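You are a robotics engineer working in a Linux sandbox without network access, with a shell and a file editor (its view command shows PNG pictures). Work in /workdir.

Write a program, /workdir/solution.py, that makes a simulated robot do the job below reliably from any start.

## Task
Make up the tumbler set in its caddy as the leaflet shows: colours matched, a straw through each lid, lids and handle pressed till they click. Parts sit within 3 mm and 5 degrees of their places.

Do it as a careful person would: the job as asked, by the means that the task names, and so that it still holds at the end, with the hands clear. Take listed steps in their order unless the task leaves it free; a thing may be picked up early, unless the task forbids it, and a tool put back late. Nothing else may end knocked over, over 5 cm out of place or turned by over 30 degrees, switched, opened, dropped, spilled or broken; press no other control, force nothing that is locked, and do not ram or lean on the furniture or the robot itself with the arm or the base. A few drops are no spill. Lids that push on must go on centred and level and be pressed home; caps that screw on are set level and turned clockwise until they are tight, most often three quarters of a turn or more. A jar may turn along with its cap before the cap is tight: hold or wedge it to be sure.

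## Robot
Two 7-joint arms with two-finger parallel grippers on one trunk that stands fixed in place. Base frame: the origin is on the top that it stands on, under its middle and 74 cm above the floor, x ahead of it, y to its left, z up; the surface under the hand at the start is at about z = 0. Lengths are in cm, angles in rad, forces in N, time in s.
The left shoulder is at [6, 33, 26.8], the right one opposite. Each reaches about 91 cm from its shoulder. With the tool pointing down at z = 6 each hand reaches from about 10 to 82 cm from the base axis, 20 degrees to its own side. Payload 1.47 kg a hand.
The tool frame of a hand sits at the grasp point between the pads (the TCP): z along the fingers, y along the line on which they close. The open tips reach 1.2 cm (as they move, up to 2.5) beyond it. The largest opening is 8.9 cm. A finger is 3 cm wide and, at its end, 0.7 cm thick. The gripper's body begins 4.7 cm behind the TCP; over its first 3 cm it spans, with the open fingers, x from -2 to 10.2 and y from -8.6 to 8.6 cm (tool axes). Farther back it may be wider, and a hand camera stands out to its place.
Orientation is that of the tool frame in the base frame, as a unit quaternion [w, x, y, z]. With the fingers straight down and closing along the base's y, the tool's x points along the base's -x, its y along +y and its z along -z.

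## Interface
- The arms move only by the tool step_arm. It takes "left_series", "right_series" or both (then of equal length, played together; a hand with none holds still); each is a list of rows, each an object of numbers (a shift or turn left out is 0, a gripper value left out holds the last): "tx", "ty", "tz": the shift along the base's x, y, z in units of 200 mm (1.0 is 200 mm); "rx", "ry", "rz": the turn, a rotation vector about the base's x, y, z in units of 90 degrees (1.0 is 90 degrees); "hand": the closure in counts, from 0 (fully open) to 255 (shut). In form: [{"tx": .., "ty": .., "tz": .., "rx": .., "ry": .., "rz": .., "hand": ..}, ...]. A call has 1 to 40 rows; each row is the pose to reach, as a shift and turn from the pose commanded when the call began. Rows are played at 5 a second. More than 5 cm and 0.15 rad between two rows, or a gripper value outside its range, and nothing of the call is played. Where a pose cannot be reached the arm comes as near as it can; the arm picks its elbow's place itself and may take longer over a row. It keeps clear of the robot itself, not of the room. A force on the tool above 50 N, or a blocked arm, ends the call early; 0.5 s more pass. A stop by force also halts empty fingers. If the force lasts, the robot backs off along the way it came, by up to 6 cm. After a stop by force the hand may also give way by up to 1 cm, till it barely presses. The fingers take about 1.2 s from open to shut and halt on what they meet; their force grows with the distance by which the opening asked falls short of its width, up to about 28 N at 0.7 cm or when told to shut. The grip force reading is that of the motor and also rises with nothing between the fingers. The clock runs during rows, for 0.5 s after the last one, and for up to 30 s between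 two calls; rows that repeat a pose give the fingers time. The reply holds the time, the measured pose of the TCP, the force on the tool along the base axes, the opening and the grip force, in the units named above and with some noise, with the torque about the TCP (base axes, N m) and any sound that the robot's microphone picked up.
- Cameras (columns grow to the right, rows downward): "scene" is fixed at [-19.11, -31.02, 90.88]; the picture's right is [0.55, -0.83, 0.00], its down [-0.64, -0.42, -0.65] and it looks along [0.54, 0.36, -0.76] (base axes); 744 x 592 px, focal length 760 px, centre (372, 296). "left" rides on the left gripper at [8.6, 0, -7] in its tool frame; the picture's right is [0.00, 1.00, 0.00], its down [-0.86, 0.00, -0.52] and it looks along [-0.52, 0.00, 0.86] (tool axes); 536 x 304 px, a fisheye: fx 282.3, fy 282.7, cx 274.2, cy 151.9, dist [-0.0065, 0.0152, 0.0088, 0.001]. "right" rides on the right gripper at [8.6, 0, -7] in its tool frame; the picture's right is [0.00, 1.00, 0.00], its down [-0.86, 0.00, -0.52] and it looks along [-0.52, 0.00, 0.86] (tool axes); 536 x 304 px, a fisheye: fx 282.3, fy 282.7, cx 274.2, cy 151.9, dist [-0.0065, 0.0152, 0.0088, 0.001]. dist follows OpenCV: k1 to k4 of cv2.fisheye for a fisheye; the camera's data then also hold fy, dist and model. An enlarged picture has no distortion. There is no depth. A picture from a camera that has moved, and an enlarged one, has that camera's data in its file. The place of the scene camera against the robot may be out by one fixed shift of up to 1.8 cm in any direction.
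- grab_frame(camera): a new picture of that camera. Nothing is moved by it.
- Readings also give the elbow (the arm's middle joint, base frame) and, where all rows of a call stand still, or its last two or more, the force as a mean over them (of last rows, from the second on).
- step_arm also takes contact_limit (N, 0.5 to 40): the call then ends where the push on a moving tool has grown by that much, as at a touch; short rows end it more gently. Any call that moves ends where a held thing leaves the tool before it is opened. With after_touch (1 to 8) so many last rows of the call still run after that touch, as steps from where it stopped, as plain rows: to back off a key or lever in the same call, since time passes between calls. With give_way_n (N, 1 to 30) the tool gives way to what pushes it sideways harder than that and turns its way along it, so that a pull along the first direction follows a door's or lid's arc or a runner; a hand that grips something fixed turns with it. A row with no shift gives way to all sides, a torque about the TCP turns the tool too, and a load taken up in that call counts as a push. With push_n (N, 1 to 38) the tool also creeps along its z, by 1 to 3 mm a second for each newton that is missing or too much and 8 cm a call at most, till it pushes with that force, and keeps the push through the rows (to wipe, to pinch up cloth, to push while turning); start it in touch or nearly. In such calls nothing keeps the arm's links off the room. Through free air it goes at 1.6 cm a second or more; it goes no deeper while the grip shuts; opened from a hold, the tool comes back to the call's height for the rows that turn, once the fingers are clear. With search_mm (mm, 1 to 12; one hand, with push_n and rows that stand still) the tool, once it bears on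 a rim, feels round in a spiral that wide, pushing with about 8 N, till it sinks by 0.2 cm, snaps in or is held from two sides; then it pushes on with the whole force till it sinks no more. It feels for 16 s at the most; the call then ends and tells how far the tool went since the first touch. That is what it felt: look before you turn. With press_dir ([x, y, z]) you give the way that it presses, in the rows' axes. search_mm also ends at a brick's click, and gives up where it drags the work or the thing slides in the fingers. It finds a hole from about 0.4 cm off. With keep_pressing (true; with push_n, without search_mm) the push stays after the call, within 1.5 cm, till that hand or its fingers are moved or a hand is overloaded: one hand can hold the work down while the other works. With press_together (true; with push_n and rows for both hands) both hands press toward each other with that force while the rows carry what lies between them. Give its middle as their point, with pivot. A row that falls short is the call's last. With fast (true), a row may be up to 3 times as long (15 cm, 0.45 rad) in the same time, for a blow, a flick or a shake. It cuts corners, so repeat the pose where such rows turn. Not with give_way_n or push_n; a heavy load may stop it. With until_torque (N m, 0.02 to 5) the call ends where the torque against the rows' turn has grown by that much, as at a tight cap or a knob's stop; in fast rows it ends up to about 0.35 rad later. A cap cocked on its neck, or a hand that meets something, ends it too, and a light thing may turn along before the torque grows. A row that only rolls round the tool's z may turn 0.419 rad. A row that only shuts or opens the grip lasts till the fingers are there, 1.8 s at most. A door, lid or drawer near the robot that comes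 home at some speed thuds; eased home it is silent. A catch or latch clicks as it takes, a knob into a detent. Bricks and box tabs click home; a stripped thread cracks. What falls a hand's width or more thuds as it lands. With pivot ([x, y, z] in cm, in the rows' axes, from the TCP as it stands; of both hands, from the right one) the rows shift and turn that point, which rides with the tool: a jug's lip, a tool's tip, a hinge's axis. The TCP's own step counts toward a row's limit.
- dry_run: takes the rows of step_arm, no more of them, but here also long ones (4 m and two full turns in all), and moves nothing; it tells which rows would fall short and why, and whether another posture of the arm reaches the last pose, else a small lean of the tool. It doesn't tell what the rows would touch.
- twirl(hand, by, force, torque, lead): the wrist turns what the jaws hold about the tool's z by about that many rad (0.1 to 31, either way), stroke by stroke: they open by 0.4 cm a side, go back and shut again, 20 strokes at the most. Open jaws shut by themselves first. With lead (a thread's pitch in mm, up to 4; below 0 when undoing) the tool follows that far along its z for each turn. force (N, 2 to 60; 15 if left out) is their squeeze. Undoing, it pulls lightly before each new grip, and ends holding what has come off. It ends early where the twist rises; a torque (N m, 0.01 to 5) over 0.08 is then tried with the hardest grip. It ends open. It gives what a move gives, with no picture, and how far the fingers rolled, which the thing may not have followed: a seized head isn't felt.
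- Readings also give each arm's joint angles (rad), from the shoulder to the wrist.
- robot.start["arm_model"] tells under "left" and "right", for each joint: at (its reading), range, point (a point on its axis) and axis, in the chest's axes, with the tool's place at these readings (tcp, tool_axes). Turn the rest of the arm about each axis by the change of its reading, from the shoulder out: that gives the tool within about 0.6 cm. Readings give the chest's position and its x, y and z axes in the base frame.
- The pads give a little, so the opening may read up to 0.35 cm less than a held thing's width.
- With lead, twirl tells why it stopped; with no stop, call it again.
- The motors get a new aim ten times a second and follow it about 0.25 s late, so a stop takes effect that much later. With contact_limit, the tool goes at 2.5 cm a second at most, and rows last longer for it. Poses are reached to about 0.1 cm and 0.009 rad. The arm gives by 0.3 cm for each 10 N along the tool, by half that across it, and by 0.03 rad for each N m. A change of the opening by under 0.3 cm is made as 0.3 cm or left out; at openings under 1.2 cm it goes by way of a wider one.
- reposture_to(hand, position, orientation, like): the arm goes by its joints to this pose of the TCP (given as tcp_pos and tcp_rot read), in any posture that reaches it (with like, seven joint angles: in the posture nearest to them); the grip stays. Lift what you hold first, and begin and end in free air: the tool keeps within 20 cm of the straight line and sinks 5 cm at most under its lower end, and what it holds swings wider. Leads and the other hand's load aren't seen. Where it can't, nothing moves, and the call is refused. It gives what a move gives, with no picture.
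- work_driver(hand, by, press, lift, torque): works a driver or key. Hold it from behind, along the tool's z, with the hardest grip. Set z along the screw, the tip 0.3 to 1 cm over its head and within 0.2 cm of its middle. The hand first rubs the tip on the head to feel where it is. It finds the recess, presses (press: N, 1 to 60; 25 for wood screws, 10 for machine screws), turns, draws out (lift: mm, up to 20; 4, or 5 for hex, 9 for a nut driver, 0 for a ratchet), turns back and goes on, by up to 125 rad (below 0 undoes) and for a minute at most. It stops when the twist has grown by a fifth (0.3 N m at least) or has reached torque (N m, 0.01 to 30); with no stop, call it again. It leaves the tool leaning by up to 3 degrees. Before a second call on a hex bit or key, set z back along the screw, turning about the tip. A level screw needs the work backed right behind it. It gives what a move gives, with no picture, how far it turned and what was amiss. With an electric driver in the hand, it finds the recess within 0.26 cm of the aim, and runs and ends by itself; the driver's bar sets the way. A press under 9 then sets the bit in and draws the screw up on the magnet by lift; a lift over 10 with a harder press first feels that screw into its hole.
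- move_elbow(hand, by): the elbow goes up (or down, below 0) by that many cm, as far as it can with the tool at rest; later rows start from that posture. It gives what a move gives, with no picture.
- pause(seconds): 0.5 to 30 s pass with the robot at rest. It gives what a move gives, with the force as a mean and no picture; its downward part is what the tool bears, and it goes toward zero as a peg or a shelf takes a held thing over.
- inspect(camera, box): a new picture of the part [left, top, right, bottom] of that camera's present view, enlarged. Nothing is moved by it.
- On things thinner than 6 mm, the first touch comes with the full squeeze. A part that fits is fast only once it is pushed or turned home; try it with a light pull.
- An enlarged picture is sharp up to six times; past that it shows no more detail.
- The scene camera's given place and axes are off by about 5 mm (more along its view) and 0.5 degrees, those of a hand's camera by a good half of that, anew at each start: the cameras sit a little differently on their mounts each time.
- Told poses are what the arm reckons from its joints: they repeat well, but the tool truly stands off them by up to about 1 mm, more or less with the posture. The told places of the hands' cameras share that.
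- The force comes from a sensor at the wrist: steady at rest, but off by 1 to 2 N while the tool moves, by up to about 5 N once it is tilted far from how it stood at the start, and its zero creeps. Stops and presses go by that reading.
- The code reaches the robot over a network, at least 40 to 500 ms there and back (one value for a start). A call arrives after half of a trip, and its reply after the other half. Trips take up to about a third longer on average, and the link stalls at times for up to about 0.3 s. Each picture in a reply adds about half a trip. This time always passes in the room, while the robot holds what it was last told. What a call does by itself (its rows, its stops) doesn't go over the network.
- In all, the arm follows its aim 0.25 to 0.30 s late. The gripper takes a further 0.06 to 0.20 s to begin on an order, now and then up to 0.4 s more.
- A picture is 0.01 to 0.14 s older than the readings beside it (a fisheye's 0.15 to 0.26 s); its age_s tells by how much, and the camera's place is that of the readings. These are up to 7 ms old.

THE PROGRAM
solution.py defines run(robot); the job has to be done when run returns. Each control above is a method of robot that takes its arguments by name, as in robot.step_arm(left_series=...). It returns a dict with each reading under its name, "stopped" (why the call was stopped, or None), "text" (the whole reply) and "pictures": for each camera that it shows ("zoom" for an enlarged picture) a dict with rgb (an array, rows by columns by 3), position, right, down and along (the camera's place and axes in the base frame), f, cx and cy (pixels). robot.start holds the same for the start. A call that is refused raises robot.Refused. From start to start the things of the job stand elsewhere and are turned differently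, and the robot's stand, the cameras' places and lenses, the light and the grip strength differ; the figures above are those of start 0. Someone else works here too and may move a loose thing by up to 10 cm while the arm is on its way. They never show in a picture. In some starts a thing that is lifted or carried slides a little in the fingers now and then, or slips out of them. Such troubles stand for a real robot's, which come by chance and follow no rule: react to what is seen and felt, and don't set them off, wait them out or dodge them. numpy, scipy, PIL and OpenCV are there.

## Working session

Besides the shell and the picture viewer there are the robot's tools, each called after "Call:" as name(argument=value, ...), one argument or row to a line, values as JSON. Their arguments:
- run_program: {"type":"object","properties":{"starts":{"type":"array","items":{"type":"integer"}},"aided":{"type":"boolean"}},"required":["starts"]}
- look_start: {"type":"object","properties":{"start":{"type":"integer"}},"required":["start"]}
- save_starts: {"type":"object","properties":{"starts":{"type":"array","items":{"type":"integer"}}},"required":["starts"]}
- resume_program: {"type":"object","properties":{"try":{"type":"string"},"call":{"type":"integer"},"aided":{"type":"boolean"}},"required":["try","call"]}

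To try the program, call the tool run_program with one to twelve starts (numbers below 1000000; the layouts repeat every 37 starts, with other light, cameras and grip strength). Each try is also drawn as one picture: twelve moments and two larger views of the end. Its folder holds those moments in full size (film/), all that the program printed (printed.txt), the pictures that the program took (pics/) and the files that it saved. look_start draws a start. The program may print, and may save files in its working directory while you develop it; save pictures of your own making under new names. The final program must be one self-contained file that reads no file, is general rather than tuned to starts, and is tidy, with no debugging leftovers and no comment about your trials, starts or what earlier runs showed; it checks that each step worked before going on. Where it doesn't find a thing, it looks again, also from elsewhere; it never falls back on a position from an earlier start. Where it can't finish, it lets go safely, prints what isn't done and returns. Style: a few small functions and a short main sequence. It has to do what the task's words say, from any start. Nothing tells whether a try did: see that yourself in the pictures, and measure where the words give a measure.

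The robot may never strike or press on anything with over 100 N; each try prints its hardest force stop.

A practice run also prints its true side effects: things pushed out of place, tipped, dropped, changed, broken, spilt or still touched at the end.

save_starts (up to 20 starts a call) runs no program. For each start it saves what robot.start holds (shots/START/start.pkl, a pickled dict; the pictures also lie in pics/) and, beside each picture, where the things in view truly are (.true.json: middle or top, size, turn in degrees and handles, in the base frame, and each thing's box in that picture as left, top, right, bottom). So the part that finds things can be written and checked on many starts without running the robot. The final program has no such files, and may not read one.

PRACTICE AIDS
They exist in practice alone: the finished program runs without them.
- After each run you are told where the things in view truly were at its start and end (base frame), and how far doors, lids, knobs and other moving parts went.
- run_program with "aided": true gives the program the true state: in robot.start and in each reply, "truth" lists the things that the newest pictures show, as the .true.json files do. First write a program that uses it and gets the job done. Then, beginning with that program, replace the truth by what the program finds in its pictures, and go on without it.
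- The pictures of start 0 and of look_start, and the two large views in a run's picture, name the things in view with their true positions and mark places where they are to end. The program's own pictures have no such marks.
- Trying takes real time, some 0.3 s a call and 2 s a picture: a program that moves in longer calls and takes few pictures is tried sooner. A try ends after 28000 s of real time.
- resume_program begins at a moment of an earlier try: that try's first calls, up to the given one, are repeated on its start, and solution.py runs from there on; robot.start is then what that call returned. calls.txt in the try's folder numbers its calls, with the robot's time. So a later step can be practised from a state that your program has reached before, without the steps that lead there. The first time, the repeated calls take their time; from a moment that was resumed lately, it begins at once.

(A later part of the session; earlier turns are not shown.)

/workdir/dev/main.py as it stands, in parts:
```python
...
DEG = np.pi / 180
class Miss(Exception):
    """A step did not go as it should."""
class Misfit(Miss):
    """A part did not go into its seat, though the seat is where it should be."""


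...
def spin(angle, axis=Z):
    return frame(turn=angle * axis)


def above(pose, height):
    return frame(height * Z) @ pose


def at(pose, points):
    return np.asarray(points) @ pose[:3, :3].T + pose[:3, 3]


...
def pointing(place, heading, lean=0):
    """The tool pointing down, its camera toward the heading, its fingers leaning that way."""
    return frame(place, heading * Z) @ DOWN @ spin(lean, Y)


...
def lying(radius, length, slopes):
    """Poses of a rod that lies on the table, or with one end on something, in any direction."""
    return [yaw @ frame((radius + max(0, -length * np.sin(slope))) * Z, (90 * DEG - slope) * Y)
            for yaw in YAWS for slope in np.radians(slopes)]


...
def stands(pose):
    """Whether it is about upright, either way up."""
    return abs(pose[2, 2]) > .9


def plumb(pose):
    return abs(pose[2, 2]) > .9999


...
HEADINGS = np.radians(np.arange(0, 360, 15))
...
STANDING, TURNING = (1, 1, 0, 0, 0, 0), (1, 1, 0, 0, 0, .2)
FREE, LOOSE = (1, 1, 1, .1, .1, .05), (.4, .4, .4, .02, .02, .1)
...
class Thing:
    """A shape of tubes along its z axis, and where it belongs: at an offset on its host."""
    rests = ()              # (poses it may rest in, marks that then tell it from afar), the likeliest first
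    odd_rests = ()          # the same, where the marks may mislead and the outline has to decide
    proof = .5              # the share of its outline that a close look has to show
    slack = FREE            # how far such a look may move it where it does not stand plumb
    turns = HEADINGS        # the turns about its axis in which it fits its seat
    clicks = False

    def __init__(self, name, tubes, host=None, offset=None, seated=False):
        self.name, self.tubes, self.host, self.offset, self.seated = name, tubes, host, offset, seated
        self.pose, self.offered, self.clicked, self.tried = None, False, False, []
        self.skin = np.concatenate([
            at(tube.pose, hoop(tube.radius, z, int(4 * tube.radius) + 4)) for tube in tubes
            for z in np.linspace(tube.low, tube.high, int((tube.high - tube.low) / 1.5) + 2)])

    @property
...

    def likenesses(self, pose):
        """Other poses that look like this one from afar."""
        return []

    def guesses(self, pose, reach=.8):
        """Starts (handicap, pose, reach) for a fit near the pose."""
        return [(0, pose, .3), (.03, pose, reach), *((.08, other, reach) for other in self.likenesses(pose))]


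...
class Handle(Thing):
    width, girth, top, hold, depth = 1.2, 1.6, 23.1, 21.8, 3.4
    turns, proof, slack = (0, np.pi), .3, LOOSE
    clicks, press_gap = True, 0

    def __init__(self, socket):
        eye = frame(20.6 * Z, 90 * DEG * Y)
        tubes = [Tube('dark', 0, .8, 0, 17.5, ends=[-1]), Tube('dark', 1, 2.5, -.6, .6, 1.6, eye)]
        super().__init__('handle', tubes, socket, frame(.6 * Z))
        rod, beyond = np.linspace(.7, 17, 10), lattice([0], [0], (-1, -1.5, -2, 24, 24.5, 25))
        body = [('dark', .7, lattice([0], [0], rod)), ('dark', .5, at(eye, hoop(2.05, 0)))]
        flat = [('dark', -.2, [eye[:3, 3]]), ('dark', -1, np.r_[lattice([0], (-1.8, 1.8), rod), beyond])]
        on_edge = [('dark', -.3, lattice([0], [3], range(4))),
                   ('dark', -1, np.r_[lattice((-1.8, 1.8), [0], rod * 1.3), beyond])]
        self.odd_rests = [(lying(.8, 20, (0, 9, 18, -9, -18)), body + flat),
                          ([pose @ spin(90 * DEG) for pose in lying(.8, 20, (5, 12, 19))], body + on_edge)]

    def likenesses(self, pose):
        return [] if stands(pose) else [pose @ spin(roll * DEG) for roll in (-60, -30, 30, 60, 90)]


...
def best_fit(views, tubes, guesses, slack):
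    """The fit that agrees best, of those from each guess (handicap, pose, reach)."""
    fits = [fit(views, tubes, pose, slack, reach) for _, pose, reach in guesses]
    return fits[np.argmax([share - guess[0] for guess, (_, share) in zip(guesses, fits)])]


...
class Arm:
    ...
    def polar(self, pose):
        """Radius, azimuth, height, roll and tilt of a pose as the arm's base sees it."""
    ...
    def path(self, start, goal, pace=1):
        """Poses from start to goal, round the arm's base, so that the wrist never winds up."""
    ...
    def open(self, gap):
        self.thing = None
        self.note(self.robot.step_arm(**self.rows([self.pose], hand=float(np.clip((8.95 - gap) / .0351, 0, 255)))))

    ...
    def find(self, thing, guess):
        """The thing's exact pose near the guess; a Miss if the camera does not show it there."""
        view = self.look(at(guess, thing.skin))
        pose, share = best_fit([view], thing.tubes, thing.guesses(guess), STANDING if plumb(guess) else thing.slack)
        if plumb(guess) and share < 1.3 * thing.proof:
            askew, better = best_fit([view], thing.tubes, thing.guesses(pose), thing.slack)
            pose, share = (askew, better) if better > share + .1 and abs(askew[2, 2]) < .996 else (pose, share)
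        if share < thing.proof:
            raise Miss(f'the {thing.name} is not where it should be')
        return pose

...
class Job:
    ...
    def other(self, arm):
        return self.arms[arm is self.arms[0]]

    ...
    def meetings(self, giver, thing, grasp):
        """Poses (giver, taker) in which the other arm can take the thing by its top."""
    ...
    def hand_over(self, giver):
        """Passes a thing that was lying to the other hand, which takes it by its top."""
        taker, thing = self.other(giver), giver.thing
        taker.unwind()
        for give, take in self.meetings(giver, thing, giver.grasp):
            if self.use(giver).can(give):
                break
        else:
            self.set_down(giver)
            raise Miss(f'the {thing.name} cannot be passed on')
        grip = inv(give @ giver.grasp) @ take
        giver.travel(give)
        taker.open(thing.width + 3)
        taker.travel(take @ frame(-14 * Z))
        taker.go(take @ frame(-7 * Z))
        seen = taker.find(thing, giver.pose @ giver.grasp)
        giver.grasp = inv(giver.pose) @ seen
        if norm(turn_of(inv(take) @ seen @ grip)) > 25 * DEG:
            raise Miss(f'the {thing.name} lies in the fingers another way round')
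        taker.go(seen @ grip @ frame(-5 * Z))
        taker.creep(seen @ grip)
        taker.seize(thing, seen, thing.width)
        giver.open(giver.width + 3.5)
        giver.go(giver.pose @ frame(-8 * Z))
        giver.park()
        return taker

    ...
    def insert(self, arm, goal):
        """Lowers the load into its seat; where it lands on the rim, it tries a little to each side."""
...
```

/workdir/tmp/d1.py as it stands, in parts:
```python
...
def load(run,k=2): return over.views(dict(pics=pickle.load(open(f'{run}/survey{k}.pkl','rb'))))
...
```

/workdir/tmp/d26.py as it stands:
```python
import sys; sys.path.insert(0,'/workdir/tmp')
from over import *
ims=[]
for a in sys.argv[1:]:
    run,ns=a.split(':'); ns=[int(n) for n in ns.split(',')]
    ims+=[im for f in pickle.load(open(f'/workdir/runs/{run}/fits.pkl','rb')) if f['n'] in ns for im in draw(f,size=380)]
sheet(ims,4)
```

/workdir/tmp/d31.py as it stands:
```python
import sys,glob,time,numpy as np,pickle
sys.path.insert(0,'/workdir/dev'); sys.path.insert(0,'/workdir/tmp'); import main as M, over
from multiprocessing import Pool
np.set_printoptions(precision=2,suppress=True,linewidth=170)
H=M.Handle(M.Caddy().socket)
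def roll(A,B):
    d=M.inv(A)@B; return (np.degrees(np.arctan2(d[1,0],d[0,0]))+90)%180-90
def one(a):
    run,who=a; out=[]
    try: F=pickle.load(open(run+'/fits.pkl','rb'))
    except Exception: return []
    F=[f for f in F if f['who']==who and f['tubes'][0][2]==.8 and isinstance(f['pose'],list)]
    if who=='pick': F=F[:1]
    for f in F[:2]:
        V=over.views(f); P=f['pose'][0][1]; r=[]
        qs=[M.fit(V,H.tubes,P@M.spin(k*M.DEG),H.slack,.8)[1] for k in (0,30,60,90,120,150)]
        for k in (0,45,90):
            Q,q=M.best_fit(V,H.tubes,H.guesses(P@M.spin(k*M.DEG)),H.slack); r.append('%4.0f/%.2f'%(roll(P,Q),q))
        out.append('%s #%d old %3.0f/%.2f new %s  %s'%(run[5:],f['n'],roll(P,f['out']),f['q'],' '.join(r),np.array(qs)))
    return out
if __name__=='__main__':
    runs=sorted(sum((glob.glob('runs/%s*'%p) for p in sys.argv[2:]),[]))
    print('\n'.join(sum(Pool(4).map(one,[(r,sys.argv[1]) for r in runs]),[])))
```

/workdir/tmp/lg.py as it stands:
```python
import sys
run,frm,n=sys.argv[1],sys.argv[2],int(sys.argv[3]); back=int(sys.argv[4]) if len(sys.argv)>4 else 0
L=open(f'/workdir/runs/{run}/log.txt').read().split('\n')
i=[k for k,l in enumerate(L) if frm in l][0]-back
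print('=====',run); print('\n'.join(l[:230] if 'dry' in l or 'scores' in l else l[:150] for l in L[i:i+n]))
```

```bash
cd /workdir && python - <<'E'
p='dev/main.py'; s=open(p).read()
def rep(a,b):
    global s
    assert s.count(a)==1,(s.count(a),a); s=s.replace(a,b)
rep('''
    def likenesses(self, pose):
        return [] if stands(pose) else [pose @ spin(roll * DEG) for roll in (-60, -30, 30, 60, 90)]
''','')
rep('''    turns = HEADINGS        # the turns about its axis in which it fits its seat
''','''    turns = HEADINGS        # the turns about its axis in which it fits its seat
    rolls = ()              # turns about its axis, as it lies, that only a close look tells apart
''')
rep('''    turns, proof, slack = (0, np.pi), .3, LOOSE
''','''    turns, rolls, proof, slack = (0, np.pi), HEADINGS[1:13] - np.pi / 2, .3, LOOSE
''')
rep('''        pose, share = best_fit([view], thing.tubes, thing.guesses(guess), STANDING if plumb(guess) else thing.slack)
''','''        guesses = thing.guesses(guess) + [(.08, guess @ spin(roll), .8) for roll in thing.rolls if not stands(guess)]
        pose, share = best_fit([view], thing.tubes, guesses, STANDING if plumb(guess) else thing.slack)
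''')
rep('''    """A part did not go into its seat, though the seat is where it should be."""''','''    """Something did not fit, though all things are where they should be."""''')
rep('''            raise Miss(f'the {thing.name} lies in''','''            raise Misfit(f'the {thing.name} lies in''')
open(p,'w').write(s)
E
sed -i 's/H.guesses(P@M.spin(k\*M.DEG))/H.guesses(P@M.spin(k*M.DEG))+[(.08,P@M.spin(k*M.DEG+x),.8) for x in H.rolls]/; s/for k in (0,45,90)/for k in (0,38,82)/' tmp/d31.py
python tmp/d31.py hand_over 016_start1 013_start1 039 040 | cut -c1-75
cat > tmp/d32.py <<'E'
import sys,pickle,numpy as np
sys.path.insert(0,'/workdir/dev'); import main as M
np.set_printoptions(precision=1,suppress=True,linewidth=170)
class R: pass
r=R(); r.start=pickle.load(open('/workdir/shots/1/start.pkl','rb')); j=M.Job(r); h=j.handle
for arm in j.arms[1:]:
  for roll in range(0,180,15):
    row=[]
    for share,flip,lean in [(.5,0,0),(.5,np.pi,0),(.3,0,0),(.3,np.pi,0),(.5,0,.5),(.5,0,-.5),(.5,np.pi,.5),(.5,np.pi,-.5)]:
        P=M.lying(.8,20,[0])[0]@M.spin(roll*M.DEG); pose=M.above(M.pointing(M.at(P,share*23.1*M.Z),flip,lean),1.9)
        ms=j.meetings(arm,h,M.inv(pose)@P)
        row.append('   -      ' if not ms else '%d %4.0f %4.0f'%(len(ms),arm.polar(ms[0][0])[3]/M.DEG,j.other(arm).polar(ms[0][1])[3]/M.DEG))
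    print(arm.side,'%3d'%roll,' | '.join(row))
E
python tmp/d32.py
```

```text
013_start1 #6 old  -7/0.52 new   -2/0.49   37/0.43   -6/0.47  [0.4  0.23 0.
016_start1 #48 old   7/0.51 new    0/0.54    6/0.54    6/0.53  [0.46 0.32 0
039_start37 #77 old   1/0.74 new    1/0.74    2/0.74   -0/0.75  [0.73 0.49 
039_start39 #57 old   0/0.84 new    0/0.84   -0/0.79   -0/0.79  [0.79 0.49 
039_start46 #73 old  -0/0.66 new   -0/0.66    2/0.63    1/0.64  [0.65 0.38 
039_start49 #69 old  -1/0.78 new   -1/0.78   -3/0.78   -3/0.78  [0.8  0.58 
039_start52 #61 old   2/0.77 new    2/0.77    4/0.74    4/0.74  [0.76 0.57 
039_start56 #57 old   3/0.69 new    3/0.69    1/0.72    1/0.73  [0.69 0.48 
039_start58 #57 old   1/0.65 new    1/0.65    3/0.67    3/0.68  [0.65 0.46 
039_start59 #74 old   3/0.70 new    3/0.70    5/0.71    4/0.72  [0.71 0.49 
039_start66 #70 old  -0/0.70 new   -0/0.70   38/0.63   -1/0.70  [0.7  0.56 
039_start67 #66 old   0/0.79 new    0/0.79   -1/0.80   -1/0.80  [0.79 0.49 
039_start70 #76 old  -0/0.85 new   -0/0.85   -1/0.87   -1/0.87  [0.86 0.59 
039_start73 #57 old   3/0.76 new    3/0.76    4/0.71    4/0.71  [0.76 0.49 
040_start37 #70 old   2/0.71 new    2/0.71    3/0.72    3/0.72  [0.71 0.47 
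040_start39 #66 old   0/0.79 new    0/0.79    2/0.76    2/0.76  [0.79 0.51 
040_start75 #60 old   3/0.40 new   89/0.66   71/0.63   86/0.63  [0.4  0.38 
040_start75 #62 old   1/0.46 new   76/0.60   81/0.61   81/0.58  [0.36 0.42 
040_start79 #66 old   1/0.65 new    1/0.65    2/0.68    2/0.67  [0.66 0.48 
040_start82 #59 old   3/0.63 new    3/0.63   40/0.49   -3/0.57  [0.63 0.46 
040_start88 #56 old   3/0.83 new    3/0.83    3/0.83    1/0.84  [0.83 0.55 
040_start94 #60 old   1/0.70 new    1/0.70    1/0.69    0/0.69  [0.69 0.53 
040_start98 #59 old   1/0.72 new    1/0.72   -1/0.72    4/0.72  [0.74 0.51 
right   0 2   45   45 | 2 -135   45 | 2   47   44 | 2 -133   44 | 2   47   43 |    -       | 2 -136   47 | 2 -132   43
right  15 2   45   60 | 2 -135   60 | 2   47   59 | 2 -133   59 | 2   47   58 |    -       | 2 -136   62 | 2 -132   58
right  30 2   45   76 | 2 -135   75 | 2   46   74 | 2 -133   74 | 2   47   74 |    -       | 2 -136   77 | 2 -133   73
right  45 2   42  -87 | 2 -135   91 | 2   44  -89 | 2 -133   89 | 2   42  -87 |    -       | 2 -138  -87 | 2 -133   89
right  60 2   42  -73 | 2 -138  -73 | 2   44  -74 | 2 -136  -75 | 2   42  -73 |    -       | 2 -138  -72 | 2 -138  -72
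right  75 2   43  -58 | 2 -137  -58 | 2   44  -60 | 2 -135  -60 | 2   43  -58 |    -       | 2 -138  -57 | 2 -137  -58
right  90 2   43  -43 | 2 -137  -43 | 2   45  -45 | 2 -135  -45 | 2   44  -44 |    -       | 2 -137  -43 | 2 -136  -44
right 105 1   44  -29 | 1 -136  -29 | 2   45  -30 | 2 -134  -30 | 1   45  -30 |    -       | 1 -137  -28 | 1 -135  -30
right 120 1   44  -14 | 1 -136  -14 | 1   46  -16 | 1 -134  -16 | 1   45  -15 |    -       | 1 -137  -13 | 1 -134  -15
right 135 1   44    1 | 1 -135    1 | 1   46   -1 | 1 -133   -1 | 1   46   -1 |    -       | 1 -137    2 | 1 -134   -1
right 150 1   45   16 | 1 -135   15 | 1   46   14 | 1 -133   14 | 1   46   14 |    -       | 1 -136   17 | 1 -133   13
right 165 2   45   30 | 2 -135   30 | 2   47   29 | 2 -133   29 | 2   47   29 |    -       | 2 -136   32 | 2 -133   28
```

```bash
cd /workdir && sed -i 's/\[(.08, guess @ spin(roll), .8)/[(.05, guess @ spin(roll), .8)/' dev/main.py && python tmp/lg.py 040_start82 'did not go into' 30 22 | cut -c1-170; grep -n "locate_caddy\|place q\|Trouble" runs/040_start98/log.txt | cut -c1-120
```

```text
===== 040_start82
  55   123     pt:(31.0,26.5) gt:(43.0,26.5) bt:(26.0,37.0) pl:(13.5,22.5) gl:(14.5,-13.5) bl:(16.0,9.0) ps:(40.0,-20.0) gs:(37.0,-10.5) bs:(38.5,-15.
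  55   123 pick pink tumbler
  55   123     costs [0.   0.01 0.01 0.05 0.06]
  61   144   fit#7 pick q0.92 d[-0.01 -0.01  0.  ] t[0. 0. 0.] -> [30.99 26.49  0.  ]
  63   151     touch left False [31.   26.52 11.  ] roll -1 tilt [0.1  0.13 0.  ] gap 6.68 F [ 0.5 -0.7 -0.1] j [ 0.1 -0.6  0.2]
  64   151   fit#8 pick q0.89 d[-0.03  0.01  0.  ] t[0. 0. 0.] -> [30.96 26.49  0.  ]
  65   154     seize left None [30.98 26.54 10.97] roll -1 tilt [-0.02  0.11  0.  ] gap 4.8 F [-0.2 -0.1  0.5] j [ 0.1 -0.6  0.2]
  67   157 place left
  70   160   fit#9 place q0.96 d[0.01 0.03 0.  ] t[0. 0. 0.] -> [37.49 10.61  0.  ]
  71   160   fit#10 regard q0.76 d[-0.01 -0.01 -0.01] t[-0.  -0.1  0. ] -> [34.97 12.14 30.81]
  71   160     held pink tumbler truth-est [-0.03 -0.13  0.01] tilt 1 est 0.7
  73   171      foot [-0.02 -0.02  4.92]
  74   174     touch left True [37.45 10.57 14.15] roll 6 tilt [ 0.42 -0.24 -0.  ] gap 4.84 F [-0.2 -0.3  0.8] j [ 0.2 -0.2  0.4]
  74   174      foot [0.06 0.   2.59]
  76   177     touch left True [37.76 10.44 14.16] roll 5 tilt [ 0.39 -0.13 -0.  ] gap 4.84 F [-0.4 -0.1  0.6] j [ 0.2 -0.2  0.4]
  76   177      foot [ 0.35 -0.12  2.6 ]
  78   181     touch left True [37.32 10.71 14.16] roll 5 tilt [ 0.05  0.25 -0.  ] gap 4.84 F [-0.5  0.1  0.8] j [ 0.2 -0.2  0.4]
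  78   181      foot [-0.18  0.13  2.59]
  80   184     touch left True [37.39 10.42 14.15] roll 6 tilt [ 0.03 -0.11  0.  ] gap 4.84 F [-0.2 -0.1  0.9] j [ 0.2 -0.2  0.4]
  80   184      foot [-0.06 -0.2   2.58]
  82   188     touch left True [37.56 10.82 14.16] roll 6 tilt [-0.02 -0.36  0.  ] gap 4.84 F [-0.6  0.   0.7] j [ 0.2 -0.2  0.4]
  82   188      foot [0.15 0.17 2.6 ]
Trouble: the pink tumbler did not go into its place
  85   192 place left
  89   196   fit#11 place q0.96 d[-0.1   0.34  0.  ] t[0. 0. 0.] -> [37.4  10.95  0.  ]
  90   196   fit#12 regard q0.94 d[0.03 0.02 2.4 ] t[-0.1 -0.7  0. ] -> [35.14 12.15 28.38]
  90   196     held pink tumbler truth-est [-0.11 -0.07 -0.17] tilt 1 est 0.7
  92   206      foot [-0.04 -0.04  4.85]
  93   211     touch left True [37.35 10.98 14.39] roll 6 tilt [ 0.56 -0.33  0.  ] gap 4.84 F [-0.3 -0.5  0.4] j [ 0.2 -0.2  0.4]
  93   211      foot [0.02 0.11 0.43]
2:  28    57   fit#1 locate_caddy q0.29 d[-0.29 -0.05  0.  ] t[ 0.   0.  -0.1] -> [28.74  2.18  0.  ]
4:  40    77   fit#2 locate_caddy q0.91 d[0.02 0.1  0.  ] t[ 0.   0.  -0.3] -> [28.77  2.08  0.  ]
7:  55   102   fit#3 locate_caddy q0.90 d[-0.09 -0.13  0.  ] t[0.  0.  0.6] -> [28.79  2.24  0.  ]
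22:  69   131   fit#9 place q0.86 d[-0.07 -0.09  0.  ] t[ 0.  0. -0.] -> [23.65 -0.29  0.  ]
36:  91   173   fit#14 place q0.88 d[0.21 0.21 0.  ] t[ 0.  0. -0.] -> [33.95 -0.85  0.  ]
50: 113   216   fit#19 place q0.83 d[ 0.14 -0.37  0.  ] t[0. 0. 0.] -> [29.46  8.15  0.  ]
64: 135   261   fit#24 place q0.75 d[-0.25  0.08  0.  ] t[ 0.  0. -0.] -> [24.14 -0.25  0.6 ]
83: 174   333   fit#30 place q0.63 d[ 0.19 -0.08  0.  ] t[ 0.  0. -0.] -> [34.19 -0.93  0.6 ]
84: 174   333   fit#31 place q0.82 d[-0.19  0.13  0.33] t[ 0.4  1.2 -0. ] -> [34.1  -0.71  0.93]
107: 216   410   fit#37 place q0.62 d[-0.01 -0.08  0.  ] t[0. 0. 0.] -> [29.65  8.19  0.6 ]
108: 216   410   fit#38 place q0.84 d[ 0.18 -0.2   0.3 ] t[-0.9 -1.2  0. ] -> [29.86  8.37  0.9 ]
127: 254   473   fit#44 place q0.97 d[-0.05 -0.03  0.  ] t[ 0.  0. -0.] -> [24.15 -0.45 12.1 ]
141: 278   512   fit#49 place q0.98 d[ 0.06 -0.22  0.  ] t[ 0.  0. -0.] -> [34.   -0.93 12.1 ]
155: 302   553   fit#54 place q0.97 d[-0.23 -0.15  0.  ] t[0. 0. 0.] -> [29.66  7.97 12.1 ]
172: 339   631   fit#60 locate_caddy q0.44 d[-0.58  0.13  0.  ] t[0.  0.  0.2] -> [29.37  2.39  0.  ]
173: 340   631   fit#61 place q0.71 d[-0.01 -0.    0.  ] t[ 0.  0. -0.] -> [29.37  2.4   0.  ]
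```

Call:
run_program(
  starts=[75,38,112,57,72],
  aided=true,
)

```text
start 75: the program ran to its end; ended at 792 s after 370 calls; force stops 0; side effects: none; picture: runs/042_start75/film.png
truly, at the start (base frame, cm): tumbler caddy middle [34.5, 8.1, 2.0], turned -99.0 degrees; straw tumbler middle [32.8, 27.7, 6.3], turned -180.0 degrees; steel straw middle [26.2, -11.6, 9.4], turned -85.0 degrees; straw tumbler middle [42.4, 48.9, 6.3], turned 159.0 degrees; steel straw middle [26.7, -16.6, 9.4], turned -85.0 degrees; straw tumbler middle [42.3, 28.5, 6.3], turned 102.0 degrees; steel straw middle [27.1, -21.6, 9.4], turned -85.0 degrees; straw lid middle [42.2, -9.3, 1.1], turned -10.0 degrees; straw lid middle [21.2, 36.5, 1.1], turned 26.0 degrees; straw lid middle [15.0, 18.5, 1.1], turned 83.0 degrees; caddy handle middle [33.9, -26.3, 4.3], turned 149.0 degrees; tumbler leaflet middle [60.4, 10.8, 13.3], turned -85.0 degrees; straw block middle [26.9, -19.1, 2.3], turned -85.0 degrees; tumbler box middle [60.9, 42.3, 9.5], turned -90.0 degrees
truly, at the end (base frame, cm): tumbler caddy middle [34.5, 8.1, 2.0], turned -99.0 degrees; straw tumbler middle [32.4, 13.6, 6.9], turned 157.0 degrees; steel straw middle [30.8, 3.6, 10.0], turned -62.0 degrees; straw tumbler middle [40.2, 7.3, 6.9], turned 166.0 degrees; steel straw middle [40.1, 7.3, 10.0], turned -49.0 degrees; straw tumbler middle [30.9, 3.6, 6.9], turned 125.0 degrees; steel straw middle [32.4, 13.7, 10.0], turned -80.0 degrees; straw lid middle [32.4, 13.6, 13.2], turned 43.0 degrees; straw lid middle [40.2, 7.3, 13.2], turned -71.0 degrees; straw lid middle [30.9, 3.6, 13.2], turned 105.0 degrees; caddy handle middle [34.5, 8.1, 12.2], turned 81.0 degrees
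The set is made up.
real 704 s

start 38: the program ran to its end; ended at 751 s after 366 calls; force stops 0; side effects: none; picture: runs/042_start38/film.png
truly, at the start (base frame, cm): tumbler caddy middle [34.5, 8.1, 2.0], turned -99.0 degrees; straw tumbler middle [32.8, 27.7, 6.3], turned -180.0 degrees; steel straw middle [26.2, -11.6, 9.4], turned -85.0 degrees; straw tumbler middle [42.4, 48.9, 6.3], turned 159.0 degrees; steel straw middle [26.7, -16.6, 9.4], turned -85.0 degrees; straw tumbler middle [42.3, 28.5, 6.3], turned 102.0 degrees; steel straw middle [27.1, -21.6, 9.4], turned -85.0 degrees; straw lid middle [42.2, -9.3, 1.1], turned -10.0 degrees; straw lid middle [21.2, 36.5, 1.1], turned 26.0 degrees; straw lid middle [15.0, 18.5, 1.1], turned 83.0 degrees; caddy handle middle [33.8, -26.3, 4.3], turned 149.0 degrees; tumbler leaflet middle [60.4, 10.8, 13.3], turned -85.0 degrees; straw block middle [26.9, -19.1, 2.3], turned -85.0 degrees
truly, at the end (base frame, cm): tumbler caddy middle [34.5, 8.2, 2.0], turned -99.0 degrees; straw tumbler middle [32.4, 13.7, 6.9], turned 158.0 degrees; steel straw middle [32.3, 13.7, 10.0], turned -41.0 degrees; straw tumbler middle [40.3, 7.4, 6.9], turned 165.0 degrees; steel straw middle [30.9, 3.8, 10.0], turned -66.0 degrees; straw tumbler middle [30.9, 3.7, 6.9], turned 124.0 degrees; steel straw middle [40.2, 7.5, 10.0], turned -50.0 degrees; straw lid middle [32.4, 13.7, 13.2], turned 42.0 degrees; straw lid middle [40.3, 7.4, 13.2], turned -73.0 degrees; straw lid middle [30.9, 3.7, 13.2], turned 105.0 degrees; caddy handle middle [34.5, 8.2, 12.2], turned 82.0 degrees
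The set is made up.
real 703 s

start 112: the program ran to its end; ended at 693 s after 373 calls; force stops 0; side effects: none; picture: runs/042_start112/film.png
truly, at the start (base frame, cm): tumbler caddy middle [34.5, 8.1, 2.0], turned -99.0 degrees; straw tumbler middle [32.8, 27.7, 6.3], turned -180.0 degrees; steel straw middle [26.2, -11.6, 9.4], turned -85.0 degrees; straw tumbler middle [42.4, 48.9, 6.3], turned 159.0 degrees; steel straw middle [26.7, -16.6, 9.4], turned -85.0 degrees; straw tumbler middle [42.3, 28.5, 6.3], turned 102.0 degrees; steel straw middle [27.1, -21.6, 9.4], turned -85.0 degrees; straw lid middle [42.2, -9.3, 1.1], turned -10.0 degrees; straw lid middle [21.2, 36.5, 1.1], turned 26.0 degrees; straw lid middle [15.0, 18.5, 1.1], turned 83.0 degrees; caddy handle middle [33.8, -26.3, 4.3], turned 149.0 degrees; tumbler leaflet middle [60.4, 10.8, 13.3], turned -85.0 degrees; straw block middle [26.9, -19.1, 2.3], turned -85.0 degrees
truly, at the end (base frame, cm): tumbler caddy middle [35.0, 7.8, 2.0], turned -99.0 degrees; straw tumbler middle [32.9, 13.2, 6.9], turned 157.0 degrees; steel straw middle [31.4, 3.2, 10.0], turned -62.0 degrees; straw tumbler middle [40.7, 6.9, 6.9], turned -178.0 degrees; steel straw middle [40.7, 7.0, 10.0], turned -51.0 degrees; straw tumbler middle [31.4, 3.3, 6.9], turned 124.0 degrees; steel straw middle [32.9, 13.2, 10.0], turned -63.0 degrees; straw lid middle [32.9, 13.2, 13.2], turned -35.0 degrees; straw lid middle [40.7, 6.9, 13.2], turned -71.0 degrees; straw lid middle [31.4, 3.3, 13.3], turned 103.0 degrees; caddy handle middle [35.0, 7.8, 12.2], turned 81.0 degrees
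The set is made up.
real 663 s

start 57: the program ran to its end; ended at 1010 s after 502 calls; force stops 0; side effects: none; picture: runs/042_start57/film.png
truly, at the start (base frame, cm): tumbler caddy middle [34.9, 7.2, 2.0], turned -93.0 degrees; straw tumbler middle [17.7, 22.9, 6.3], turned -42.0 degrees; steel straw middle [29.9, -12.8, 9.4], turned -84.0 degrees; straw tumbler middle [47.8, 22.3, 6.3], turned -174.0 degrees; steel straw middle [30.4, -17.7, 9.4], turned -84.0 degrees; straw tumbler middle [36.4, 38.2, 6.3], turned 101.0 degrees; steel straw middle [31.0, -22.7, 9.4], turned -84.0 degrees; straw lid middle [19.4, -13.6, 1.1], turned -112.0 degrees; straw lid middle [27.6, 51.6, 1.1], turned 161.0 degrees; straw lid middle [27.3, 41.7, 1.1], turned 55.0 degrees; caddy handle middle [42.1, -7.6, 1.0], turned -168.0 degrees; straw block middle [30.7, -20.2, 2.3], turned -84.0 degrees; tumbler leaflet middle [63.2, 3.8, 13.3], turned -93.0 degrees
truly, at the end (base frame, cm): tumbler caddy middle [35.3, 7.2, 2.0], turned -94.0 degrees; straw tumbler middle [32.8, 12.4, 6.9], turned -60.0 degrees; steel straw middle [32.1, 2.3, 10.0], turned -97.0 degrees; straw tumbler middle [41.1, 6.8, 6.9], turned 169.0 degrees; steel straw middle [32.9, 12.4, 10.0], turned -76.0 degrees; straw tumbler middle [32.0, 2.4, 6.9], turned 53.0 degrees; steel straw middle [41.1, 6.7, 10.0], turned -92.0 degrees; straw lid middle [32.8, 12.4, 13.2], turned -115.0 degrees; straw lid middle [41.1, 6.8, 13.2], turned 104.0 degrees; straw lid middle [32.0, 2.4, 13.2], turned -7.0 degrees; caddy handle middle [35.3, 7.2, 12.2], turned 86.0 degrees
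Trouble: the fingers missed the handle
Trouble: the handle cannot be passed on
Trouble: the handle is not where it should be
The set is made up.
real 915 s

start 72: the program ran to its end; ended at 919 s after 414 calls; force stops 0; side effects: none; picture: runs/042_start72/film.png
truly, at the start (base frame, cm): tumbler caddy middle [26.3, -0.9, 2.0], turned 113.0 degrees; straw tumbler middle [39.9, 24.7, 6.3], turned -81.0 degrees; steel straw middle [36.7, -20.4, 9.4], turned -117.0 degrees; straw tumbler middle [16.6, 22.3, 6.3], turned 170.0 degrees; steel straw middle [34.4, -24.9, 9.4], turned -117.0 degrees; straw tumbler middle [34.7, 34.6, 6.3], turned -21.0 degrees; steel straw middle [32.1, -29.3, 9.4], turned -117.0 degrees; straw lid middle [20.0, -27.4, 1.1], turned 167.0 degrees; straw lid middle [28.7, 20.9, 1.1], turned -159.0 degrees; straw lid middle [16.5, 38.5, 1.1], turned -18.0 degrees; caddy handle middle [36.4, -12.9, 1.1], turned 63.0 degrees; tumbler leaflet middle [61.0, -1.9, 13.3], turned -88.0 degrees; straw block middle [33.3, -27.1, 2.3], turned -117.0 degrees; tumbler box middle [60.9, 32.3, 9.5], turned -90.0 degrees; tumbler box middle [70.0, 32.3, 9.5], turned -93.0 degrees
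truly, at the end (base frame, cm): tumbler caddy middle [26.5, -0.6, 2.0], turned 113.0 degrees; straw tumbler middle [31.2, -4.1, 6.9], turned -103.0 degrees; steel straw middle [21.3, -2.8, 10.0], turned -84.0 degrees; straw tumbler middle [21.2, -2.8, 6.9], turned 149.0 degrees; steel straw middle [31.3, -4.1, 10.0], turned -99.0 degrees; straw tumbler middle [27.3, 5.2, 6.9], turned -103.0 degrees; steel straw middle [27.4, 5.2, 10.0], turned -63.0 degrees; straw lid middle [31.2, -4.1, 13.2], turned 143.0 degrees; straw lid middle [21.2, -2.8, 13.2], turned 162.0 degrees; straw lid middle [27.3, 5.2, 13.2], turned -90.0 degrees; caddy handle middle [26.5, -0.6, 12.2], turned 113.0 degrees
Trouble: the blue lid is not where it should be
The set is made up.
real 821 s
```

```bash
cd /workdir && grep -n "press\|click\|heard\|confirm\|STOP" runs/042_start112/log.txt | cut -c1-140; python tmp/lg.py 042_start57 'pick handle' 70 | cut -c1-210
```

```text
36:  80   151   fit#14 confirm q0.73 d[ 0.14 -0.1   0.  ] t[ 0.  0. -0.] -> [40.42  7.12  0.6 ]
50: 102   190   fit#19 confirm q0.76 d[-0.14 -0.04  0.  ] t[0. 0. 0.] -> [32.71 13.32  0.6 ]
64: 124   228   fit#24 confirm q0.68 d[0.02 0.12 0.  ] t[ 0.  0. -0.] -> [31.3   3.33  0.6 ]
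79: 146   274   fit#30 confirm q0.93 d[0.   0.02 0.  ] t[ 0.  0. -0.] -> [40.71  7.06 12.1 ]
80: 146   274 press pink lid
81: 154   291   fit#31 confirm q0.89 d[-0.13 -0.18  0.  ] t[ 0.  0. -0.] -> [40.56  6.89 12.1 ]
83: 161   305 heard: snap
84: 161   305     click at [40.61  6.98 16.11] F [-1.2 -1.6 11.6]
99: 184   347   fit#37 confirm q0.90 d[0.04 0.22 0.  ] t[0. 0. 0.] -> [32.5  13.12 12.1 ]
100: 184   347 press green lid
102: 190   355   fit#38 confirm q0.88 d[-0.03  0.13  0.  ] t[0. 0. 0.] -> [32.61 13.09 12.1 ]
104: 200   370 heard: snap
105: 200   370     click at [32.62 13.2  16.08] F [-0.8 -0.5 19.4]
120: 226   423   fit#44 confirm q0.88 d[ 0.05 -0.13  0.  ] t[ 0.  0. -0.] -> [31.26  3.36 12.1 ]
121: 226   423 press blue lid
122: 231   428   fit#45 confirm q0.86 d[ 0.01 -0.12  0.  ] t[ 0.  0. -0.] -> [31.28  3.39 12.1 ]
123: 234   438 heard: snap
124: 234   438     click at [31.35  3.36 16.22] F [-0.1  0.1  1.3]
139: 259   480   fit#50 confirm q0.51 d[-0.08  0.07  0.  ] t[ 0.  0. -0.] -> [40.62  7.04  1.25]
153: 285   529   fit#55 confirm q0.53 d[0.01 0.09 0.  ] t[0. 0. 0.] -> [32.67 13.14  1.25]
167: 312   584   fit#60 confirm q0.50 d[ 0.05 -0.05  0.  ] t[ 0.  0. -0.] -> [31.32  3.28  1.25]
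185: 351   662   fit#67 confirm q0.73 d[0.02 0.11 0.  ] t[ 0.  0. -0.] -> [34.99  7.94  0.6 ]
186: 351   662 press handle
187: 355   666   fit#68 confirm q0.48 d[-0.06 -0.07  0.  ] t[ 0.  0. -0.] -> [34.89  7.78  0.6 ]
189: 366   681 heard: snap
190: 366   681     click at [34.94  7.76 26.04] F [ 0.   2.2 25.5]
===== 042_start57
 309   592 pick handle
 309   592     costs [0.22 0.26 0.87 0.95 1.  ]
 311   596 reposture right [0.937, -0.108, -0.007, 1.721, -0.002, 1.534, 0.202]
 316   608   fit#58 pick q0.64 d[-0.02 -0.15  0.01] t[0.2 0.  0. ] -> [ 44.54 -18.96  -0.08]
 318   614     touch right False [ 42.76 -10.01   2.7 ] roll 69 tilt [0.18 0.15 0.  ] gap 3.36 F [-0.6 -0.1  0.3] j [ 0.8  0.3 -0.2]
 319   614   fit#59 pick q0.76 d[ 0.01 -0.19  0.  ] t[ 0.3 -0.1 -0. ] -> [ 44.52 -18.93  -0.27]
 320   615     seize right None [ 42.75 -10.02   2.7 ] roll 69 tilt [ 0.2  -0.43  0.  ] gap 1.6 F [-1.  -0.5  1.2] j [ 0.8  0.3 -0.2]
 322   619 hand_over right
 329   630   fit#60 hand_over q0.48 d[ 0.03  0.15 -0.11] t[-0.1 -0.2 -0.8] -> [ 33.   -10.07  29.79]
Trouble: the fingers missed the handle
 334   639 survey
 361   692   fit#61 locate_caddy q0.21 d[-0.1   0.18  0.  ] t[ 0.   0.  -1.5] -> [35.41  7.18  0.  ]
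 361   692     fallen [('andle', [30.2, -39.9, 36.8], 94.0, 117), ('andle', [24.3, -15.7, 38.0], -122.0, 121), ('andle', [19.8, -12.1, 38.4], -85.0, 1
 361   692     scores dark120:1.27
 361   692     hh:None
 361   692 hand_over right
 362   692 dry (r33 az-30 z42 roll-60 t0,0) (r39 az46 z38 roll44 t-0,-41) right hand would fall short: row 8 (row 8: the arm would meet the robot's body; short by 1.5 cm and 1.326 rad;
 363   692 dry (r33 az-30 z42 roll-60 t0,0) (r39 az47 z38 roll43 t-0,-44) right hand would fall short: row 8 (row 8: the arm would meet the robot's body; short by 1.5 cm and 1.326 rad;
 363   692 set_down right
 368   722     touch right True [19.98 10.06  3.38] roll -27 tilt [ 0.13  0.32 -0.  ] gap 1.6 F [-0.5 -0.7 -0.1] j [0.9 0.3 0.4]
Trouble: the handle cannot be passed on
 373   728 survey
 403   793   fit#62 locate_caddy q0.21 d[-0.12  0.18  0.  ] t[0.  0.  1.6] -> [35.4   7.19  0.  ]
 403   793     fallen [('andle', [21.8, 11.6, 0.8], 135.0, 90)]
 403   793   fit#63 seek q0.57 d[0.26 0.42 0.22] t[-0.4  0.4  0.5] -> [13.86  3.46  0.54]
 403   793   fit#64 seek q0.23 d[0.2  0.51 0.17] t[ 2.9 -0.6 -0.1] -> [ 54.5  -11.78   0.63]
 403   793   fit#65 seek q0.08 d[-0.65  0.4   0.36] t[1.7 0.9 0.2] -> [32.79 18.86  7.49]
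 403   793   fit#66 seek q0.48 d[ 0.08 -0.35  0.55] t[ 5.   0.4 -0.7] -> [13.86  3.46  0.5 ]
 403   793   fit#67 seek q0.26 d[ 0.07 -0.85  0.2 ] t[ 6.8 -2.4  0.1] -> [ 54.93 -11.62   0.01]
 403   793   fit#68 seek q0.17 d[-0.55 -0.27  0.11] t[-7.  -0.5 -0.4] -> [31.99 -9.24  0.54]
 403   793     scores dark120:1.25 dark600:0.93 dark600:0.48 dark600:0.45 dark360:0.77 dark360:0.54 dark360:0.43
 403   793     hh:(13.9,3.5 ax[ 0.7   0.71 -0.01])
 403   793 pick handle
 403   793     costs [0.39 0.4  0.45 0.48 0.56]
 409   820   fit#69 pick q0.97 d[-0.06  0.   -0.22] t[0.2 0.1 0. ] -> [13.7  3.3  0.6]
 411   826     touch right False [20.37  9.98  2.67] roll -26 tilt [ 0.21 -0.09  0.  ] gap 3.36 F [-0.6 -0.4  0.3] j [1.  0.3 0.2]
 412   826   fit#70 pick q0.11 d[-0.01 -0.01  0.  ] t[ 0. -0.  0.] -> [13.71  3.3   0.61]
Trouble: the handle is not where it should be
 416   831 survey
 446   895   fit#71 locate_caddy q0.22 d[-0.12  0.2   0.  ] t[ 0.   0.  -1.3] -> [35.39  7.21  0.  ]
 446   895     fallen [('andle', [13.7, 16.6, 0.8], 127.0, 90)]
 446   895   fit#72 seek q0.48 d[0.44 0.78 0.09] t[ 1.8 -0.9 -0.6] -> [4.58 9.66 0.36]
 446   895   fit#73 seek q0.31 d[ 0.93  0.71 -0.04] t[ 1.7 -3.2  1. ] -> [7.25 7.74 6.11]
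 446   895   fit#74 seek q0.24 d[ 1.03 -1.74  1.02] t[-4.1  3.4  0. ] -> [23.45 22.66  2.75]
 446   895   fit#75 seek q0.40 d[ 0.58 -0.64  0.34] t[ 3.7  0.9 -0.4] -> [4.48 9.7  0.19]
 446   895   fit#76 seek q0.27 d[ 0.25 -1.05 -0.21] t[ 0.5 -3.  -0.3] -> [ 54.75 -13.12  -0.26]
 446   895   fit#77 seek q0.42 d[ 1.83 -0.43  0.64] t[ 4.6 -9.7 -3.9] -> [22.91 23.78  0.42]
 446   895     scores dark120:1.28 dark600:0.97 dark600:0.57 dark600:0.52 dark360:0.89 dark360:0.51 dark360:0.50
 446   895     hh:(4.6,9.7 ax[0.8  0.6  0.02])
 446   895 pick handle
 446   895     costs [1.63 2.57 2.61 2.69 2.85]
 452   922   fit#78 pick q1.00 d[-0.04 -0.13 -0.19] t[-0.2  0.  -0. ] -> [4.51 9.44 0.39]
 454   928     touch right False [ 6.58 10.91  2.63] roll -52 tilt [ 0.15  0.07 -0.  ] gap 3.36 F [-0.3 -0.3  0.3] j [1.3 0.3 0.3]
 455   928   fit#79 pick q1.00 d[-0.12 -0.03 -0.14] t[-0.1  0.1  0. ] -> [4.41 9.33 0.51]
 456   929     seize right None [ 6.54 11.    2.67] roll -52 tilt [ 0.22 -0.07 -0.  ] gap 1.6 F [-0.3 -0.6  0.5] j [1.3 0.3 0.3]
 458   932 hand_over right
 464   943   fit#80 hand_over q0.72 d[-0.32  0.02  0.08] t[-0.5  0.5  0.9] -> [33.6  -7.7  32.66]
 467   950     seize left None [32.4   7.36 48.44] roll 44 tilt [-43.66  -3.83   0.  ] gap 1.2 F [1.  0.2 0. ] j [ 0.8 -0.7 -0.2]
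 471   960 place left
 474   964   fit#81 locate_caddy q0.44 d[-0.04 -0.02  0.  ] t[ 0.   0.  -0.1] -> [35.35  7.19  0.  ]
 475   964   fit#82 place q0.81 d[ 0.01 -0.05  0.  ] t[ 0.  0. -0.] -> [35.36  7.14  0.  ]
 476   964   fit#83 regard q0.87 d[-0.14  0.09 -0.02] t[ 0.1 -0.   0. ] -> [35.57  8.55 41.84]
 476   964     held handle truth-est [-0.   -0.15  0.05] tilt 1 est 0.0
 478   973      foot [ 0.04 -0.02  5.87]
 480   979     touch left True [35.42  7.07 22.5 ] roll -52 tilt [-0.08 -0.08 -0.  ] gap 1.2 F [-0.4  0.6  1.3] j [ 1.1 -0.3 -0.3]
 480   979      foot [-0.02  0.05  0.07]
 483   982   fit#84 confirm q0.68 d[-0.02  0.12  0.  ] t[ 0.  0. -0.] -> [35.35  7.27  0.6 ]
 483   982 press handle
 487   986   fit#85 confirm q0.43 d[-0.14  0.03  0.  ] t[ 0.  0. -0.] -> [35.22  7.18  0.6 ]
 490   994     touch left True [35.31  7.11 26.22] roll 37 tilt [-0.11 -0.23 -0.  ] gap 0.0 F [0.1 0.1 0.8] j [ 0.9 -0.3 -0.1]
```

```bash
cd /workdir && sed -n 108,128p runs/042_start112/log.txt | cut -c1-190; sed -n 229,240p runs/042_start112/calls.txt | cut -c1-220; grep -h "click at" runs/0{33,39,40,42}*/log.txt | awk '{print}' | sed 's/.*click at//' | tr -d '[]F' | awk '$3<20{printf "%s/%s ", $3,$6}' ; echo; python tmp/d26.py 042_start57:58,59,60
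```

```text
 210   396   fit#39 pick q0.99 d[-0.   -0.01  0.  ] t[0. 0. 0.] -> [15.   18.49  0.  ]
 212   402     touch left False [15.01 18.5   2.64] roll -2 tilt [ 0.44 15.11 -0.  ] gap 7.52 F [ 0.2 -0.1 -0.1] j [ 0.5 -0.4  0.7]
 213   402   fit#40 pick q0.89 d[-0.05  0.08  0.  ] t[0. 0. 0.] -> [14.95 18.58  0.  ]
 214   404     seize left None [15.01 18.5   2.66] roll -2 tilt [ 0.44 15.11 -0.  ] gap 5.84 F [0.3 0.1 0.4] j [ 0.5 -0.4  0.7]
 216   407 place left
 219   409   fit#41 place q0.55 d[-0.05  0.08  0.  ] t[ 0.  0. -0.] -> [31.39  3.32  0.6 ]
 219   409   fit#42 place q0.83 d[-0.26  0.16  0.31] t[ 0.6  1.6 -0. ] -> [31.68  3.42  0.91]
 220   409   fit#43 regard q0.88 d[-0.15  0.   -0.1 ] t[-0.  -0.2  0. ] -> [24.6   2.64 29.11]
 220   409     held blue lid truth-est [-0.01  0.01 -0.1 ] tilt 15 est 15.1
 222   417      foot [ 0.05 -0.    3.5 ]
 223   420     touch left True [31.48  3.26 15.57] roll 11 tilt [ 0.26 14.94  0.  ] gap 5.84 F [ 0.2  0.1 -0.3] j [0.2 0.  0.6]
 223   420      foot [-0.    0.01  0.94]
 226   423   fit#44 confirm q0.88 d[ 0.05 -0.13  0.  ] t[ 0.  0. -0.] -> [31.26  3.36 12.1 ]
 226   423 press blue lid
 231   428   fit#45 confirm q0.86 d[ 0.01 -0.12  0.  ] t[ 0.  0. -0.] -> [31.28  3.39 12.1 ]
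 234   438 heard: snap
 234   438     click at [31.35  3.36 16.22] F [-0.1  0.1  1.3]
 234   438     touch left True [31.35  3.36 16.22] roll -4 tilt [-0.1  0.2 -0. ] gap 2.55 F [-0.1  0.1  1.3] j [ 0.2 -0.2  0.6]
 235   439 pick pink straw
 235   439     costs [0.08 0.15 0.16 0.27 0.4 ]
 241   447   fit#46 pick q0.66 d[ 0.18 -0.07  0.  ] t[0. 0. 0.] -> [ 26.68 -16.57   0.6 ]
229 426.4 s step_arm
230 427.7 s step_arm
231 427.8 s inspect
232 429.4 s step_arm
233 435.0 s step_arm
234 437.6 s step_arm
235 439.0 s step_arm
236 439.9 s dry_run
237 440.7 s step_arm
238 442.1 s step_arm
239 444.2 s step_arm
240 446.6 s step_arm
16.08/12.7 16.13/13.4 16.09/22.8 16.14/20.9 16.13/15. 16.19/21.6 16.09/16.2 16.06/14.2 16.11/15.2 16.12/18.4 16.1/13.7 16.09/19.5 16.1/15.9 16.08/19.2 16.08/20.4 16.05/11. 16.09/21.5 16.09/14.1 16.1/19.7 16.13/18.6 16.15/15. 16.07/14.9 16.04/20.6 16.07/17. 15.89/16.1 16.02/15.7 16.03/17.9 16.17/17.4 16.16/18.2 16.17/14.4 16.15/11.3 16.13/18.3 16.11/17.8 16.11/11.9 16.1/13.5 16.08/16.3 16.09/23. 16.12/11.2 16.08/20.6 16.09/17.5 16.12/20.9 16.05/14.6 16.09/18.2 16.12/15.5 16.09/12.9 16.1/14.7 16.11/14.2 16.08/22.7 16.09/12.8 16.11/20.2 16.09/18.6 16.12/17.8 16.09/16.8 16.15/15.4 16.03/13.9 16.1/11.9 16.11/14.1 16.1/18.9 16.08/19.5 16.07/14.6 16.07/15.2 16.1/15.8 14.81/-1.3 16.11/17.7 16.12/21. 16.14/18.1 16.08/20.2 16.12/15.8 16.1/20. 16.11/11.6 16.08/19.4 16.22/1.3 16.08/14.6 16.14/12.8 16.13/11.6 16.16/14.9 16.11/10.9 16.1/15.1 16.07/15.2 16.1/19.3 16.15/12.3 16.12/19.9 16.08/17. 16.16/14.4 
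```

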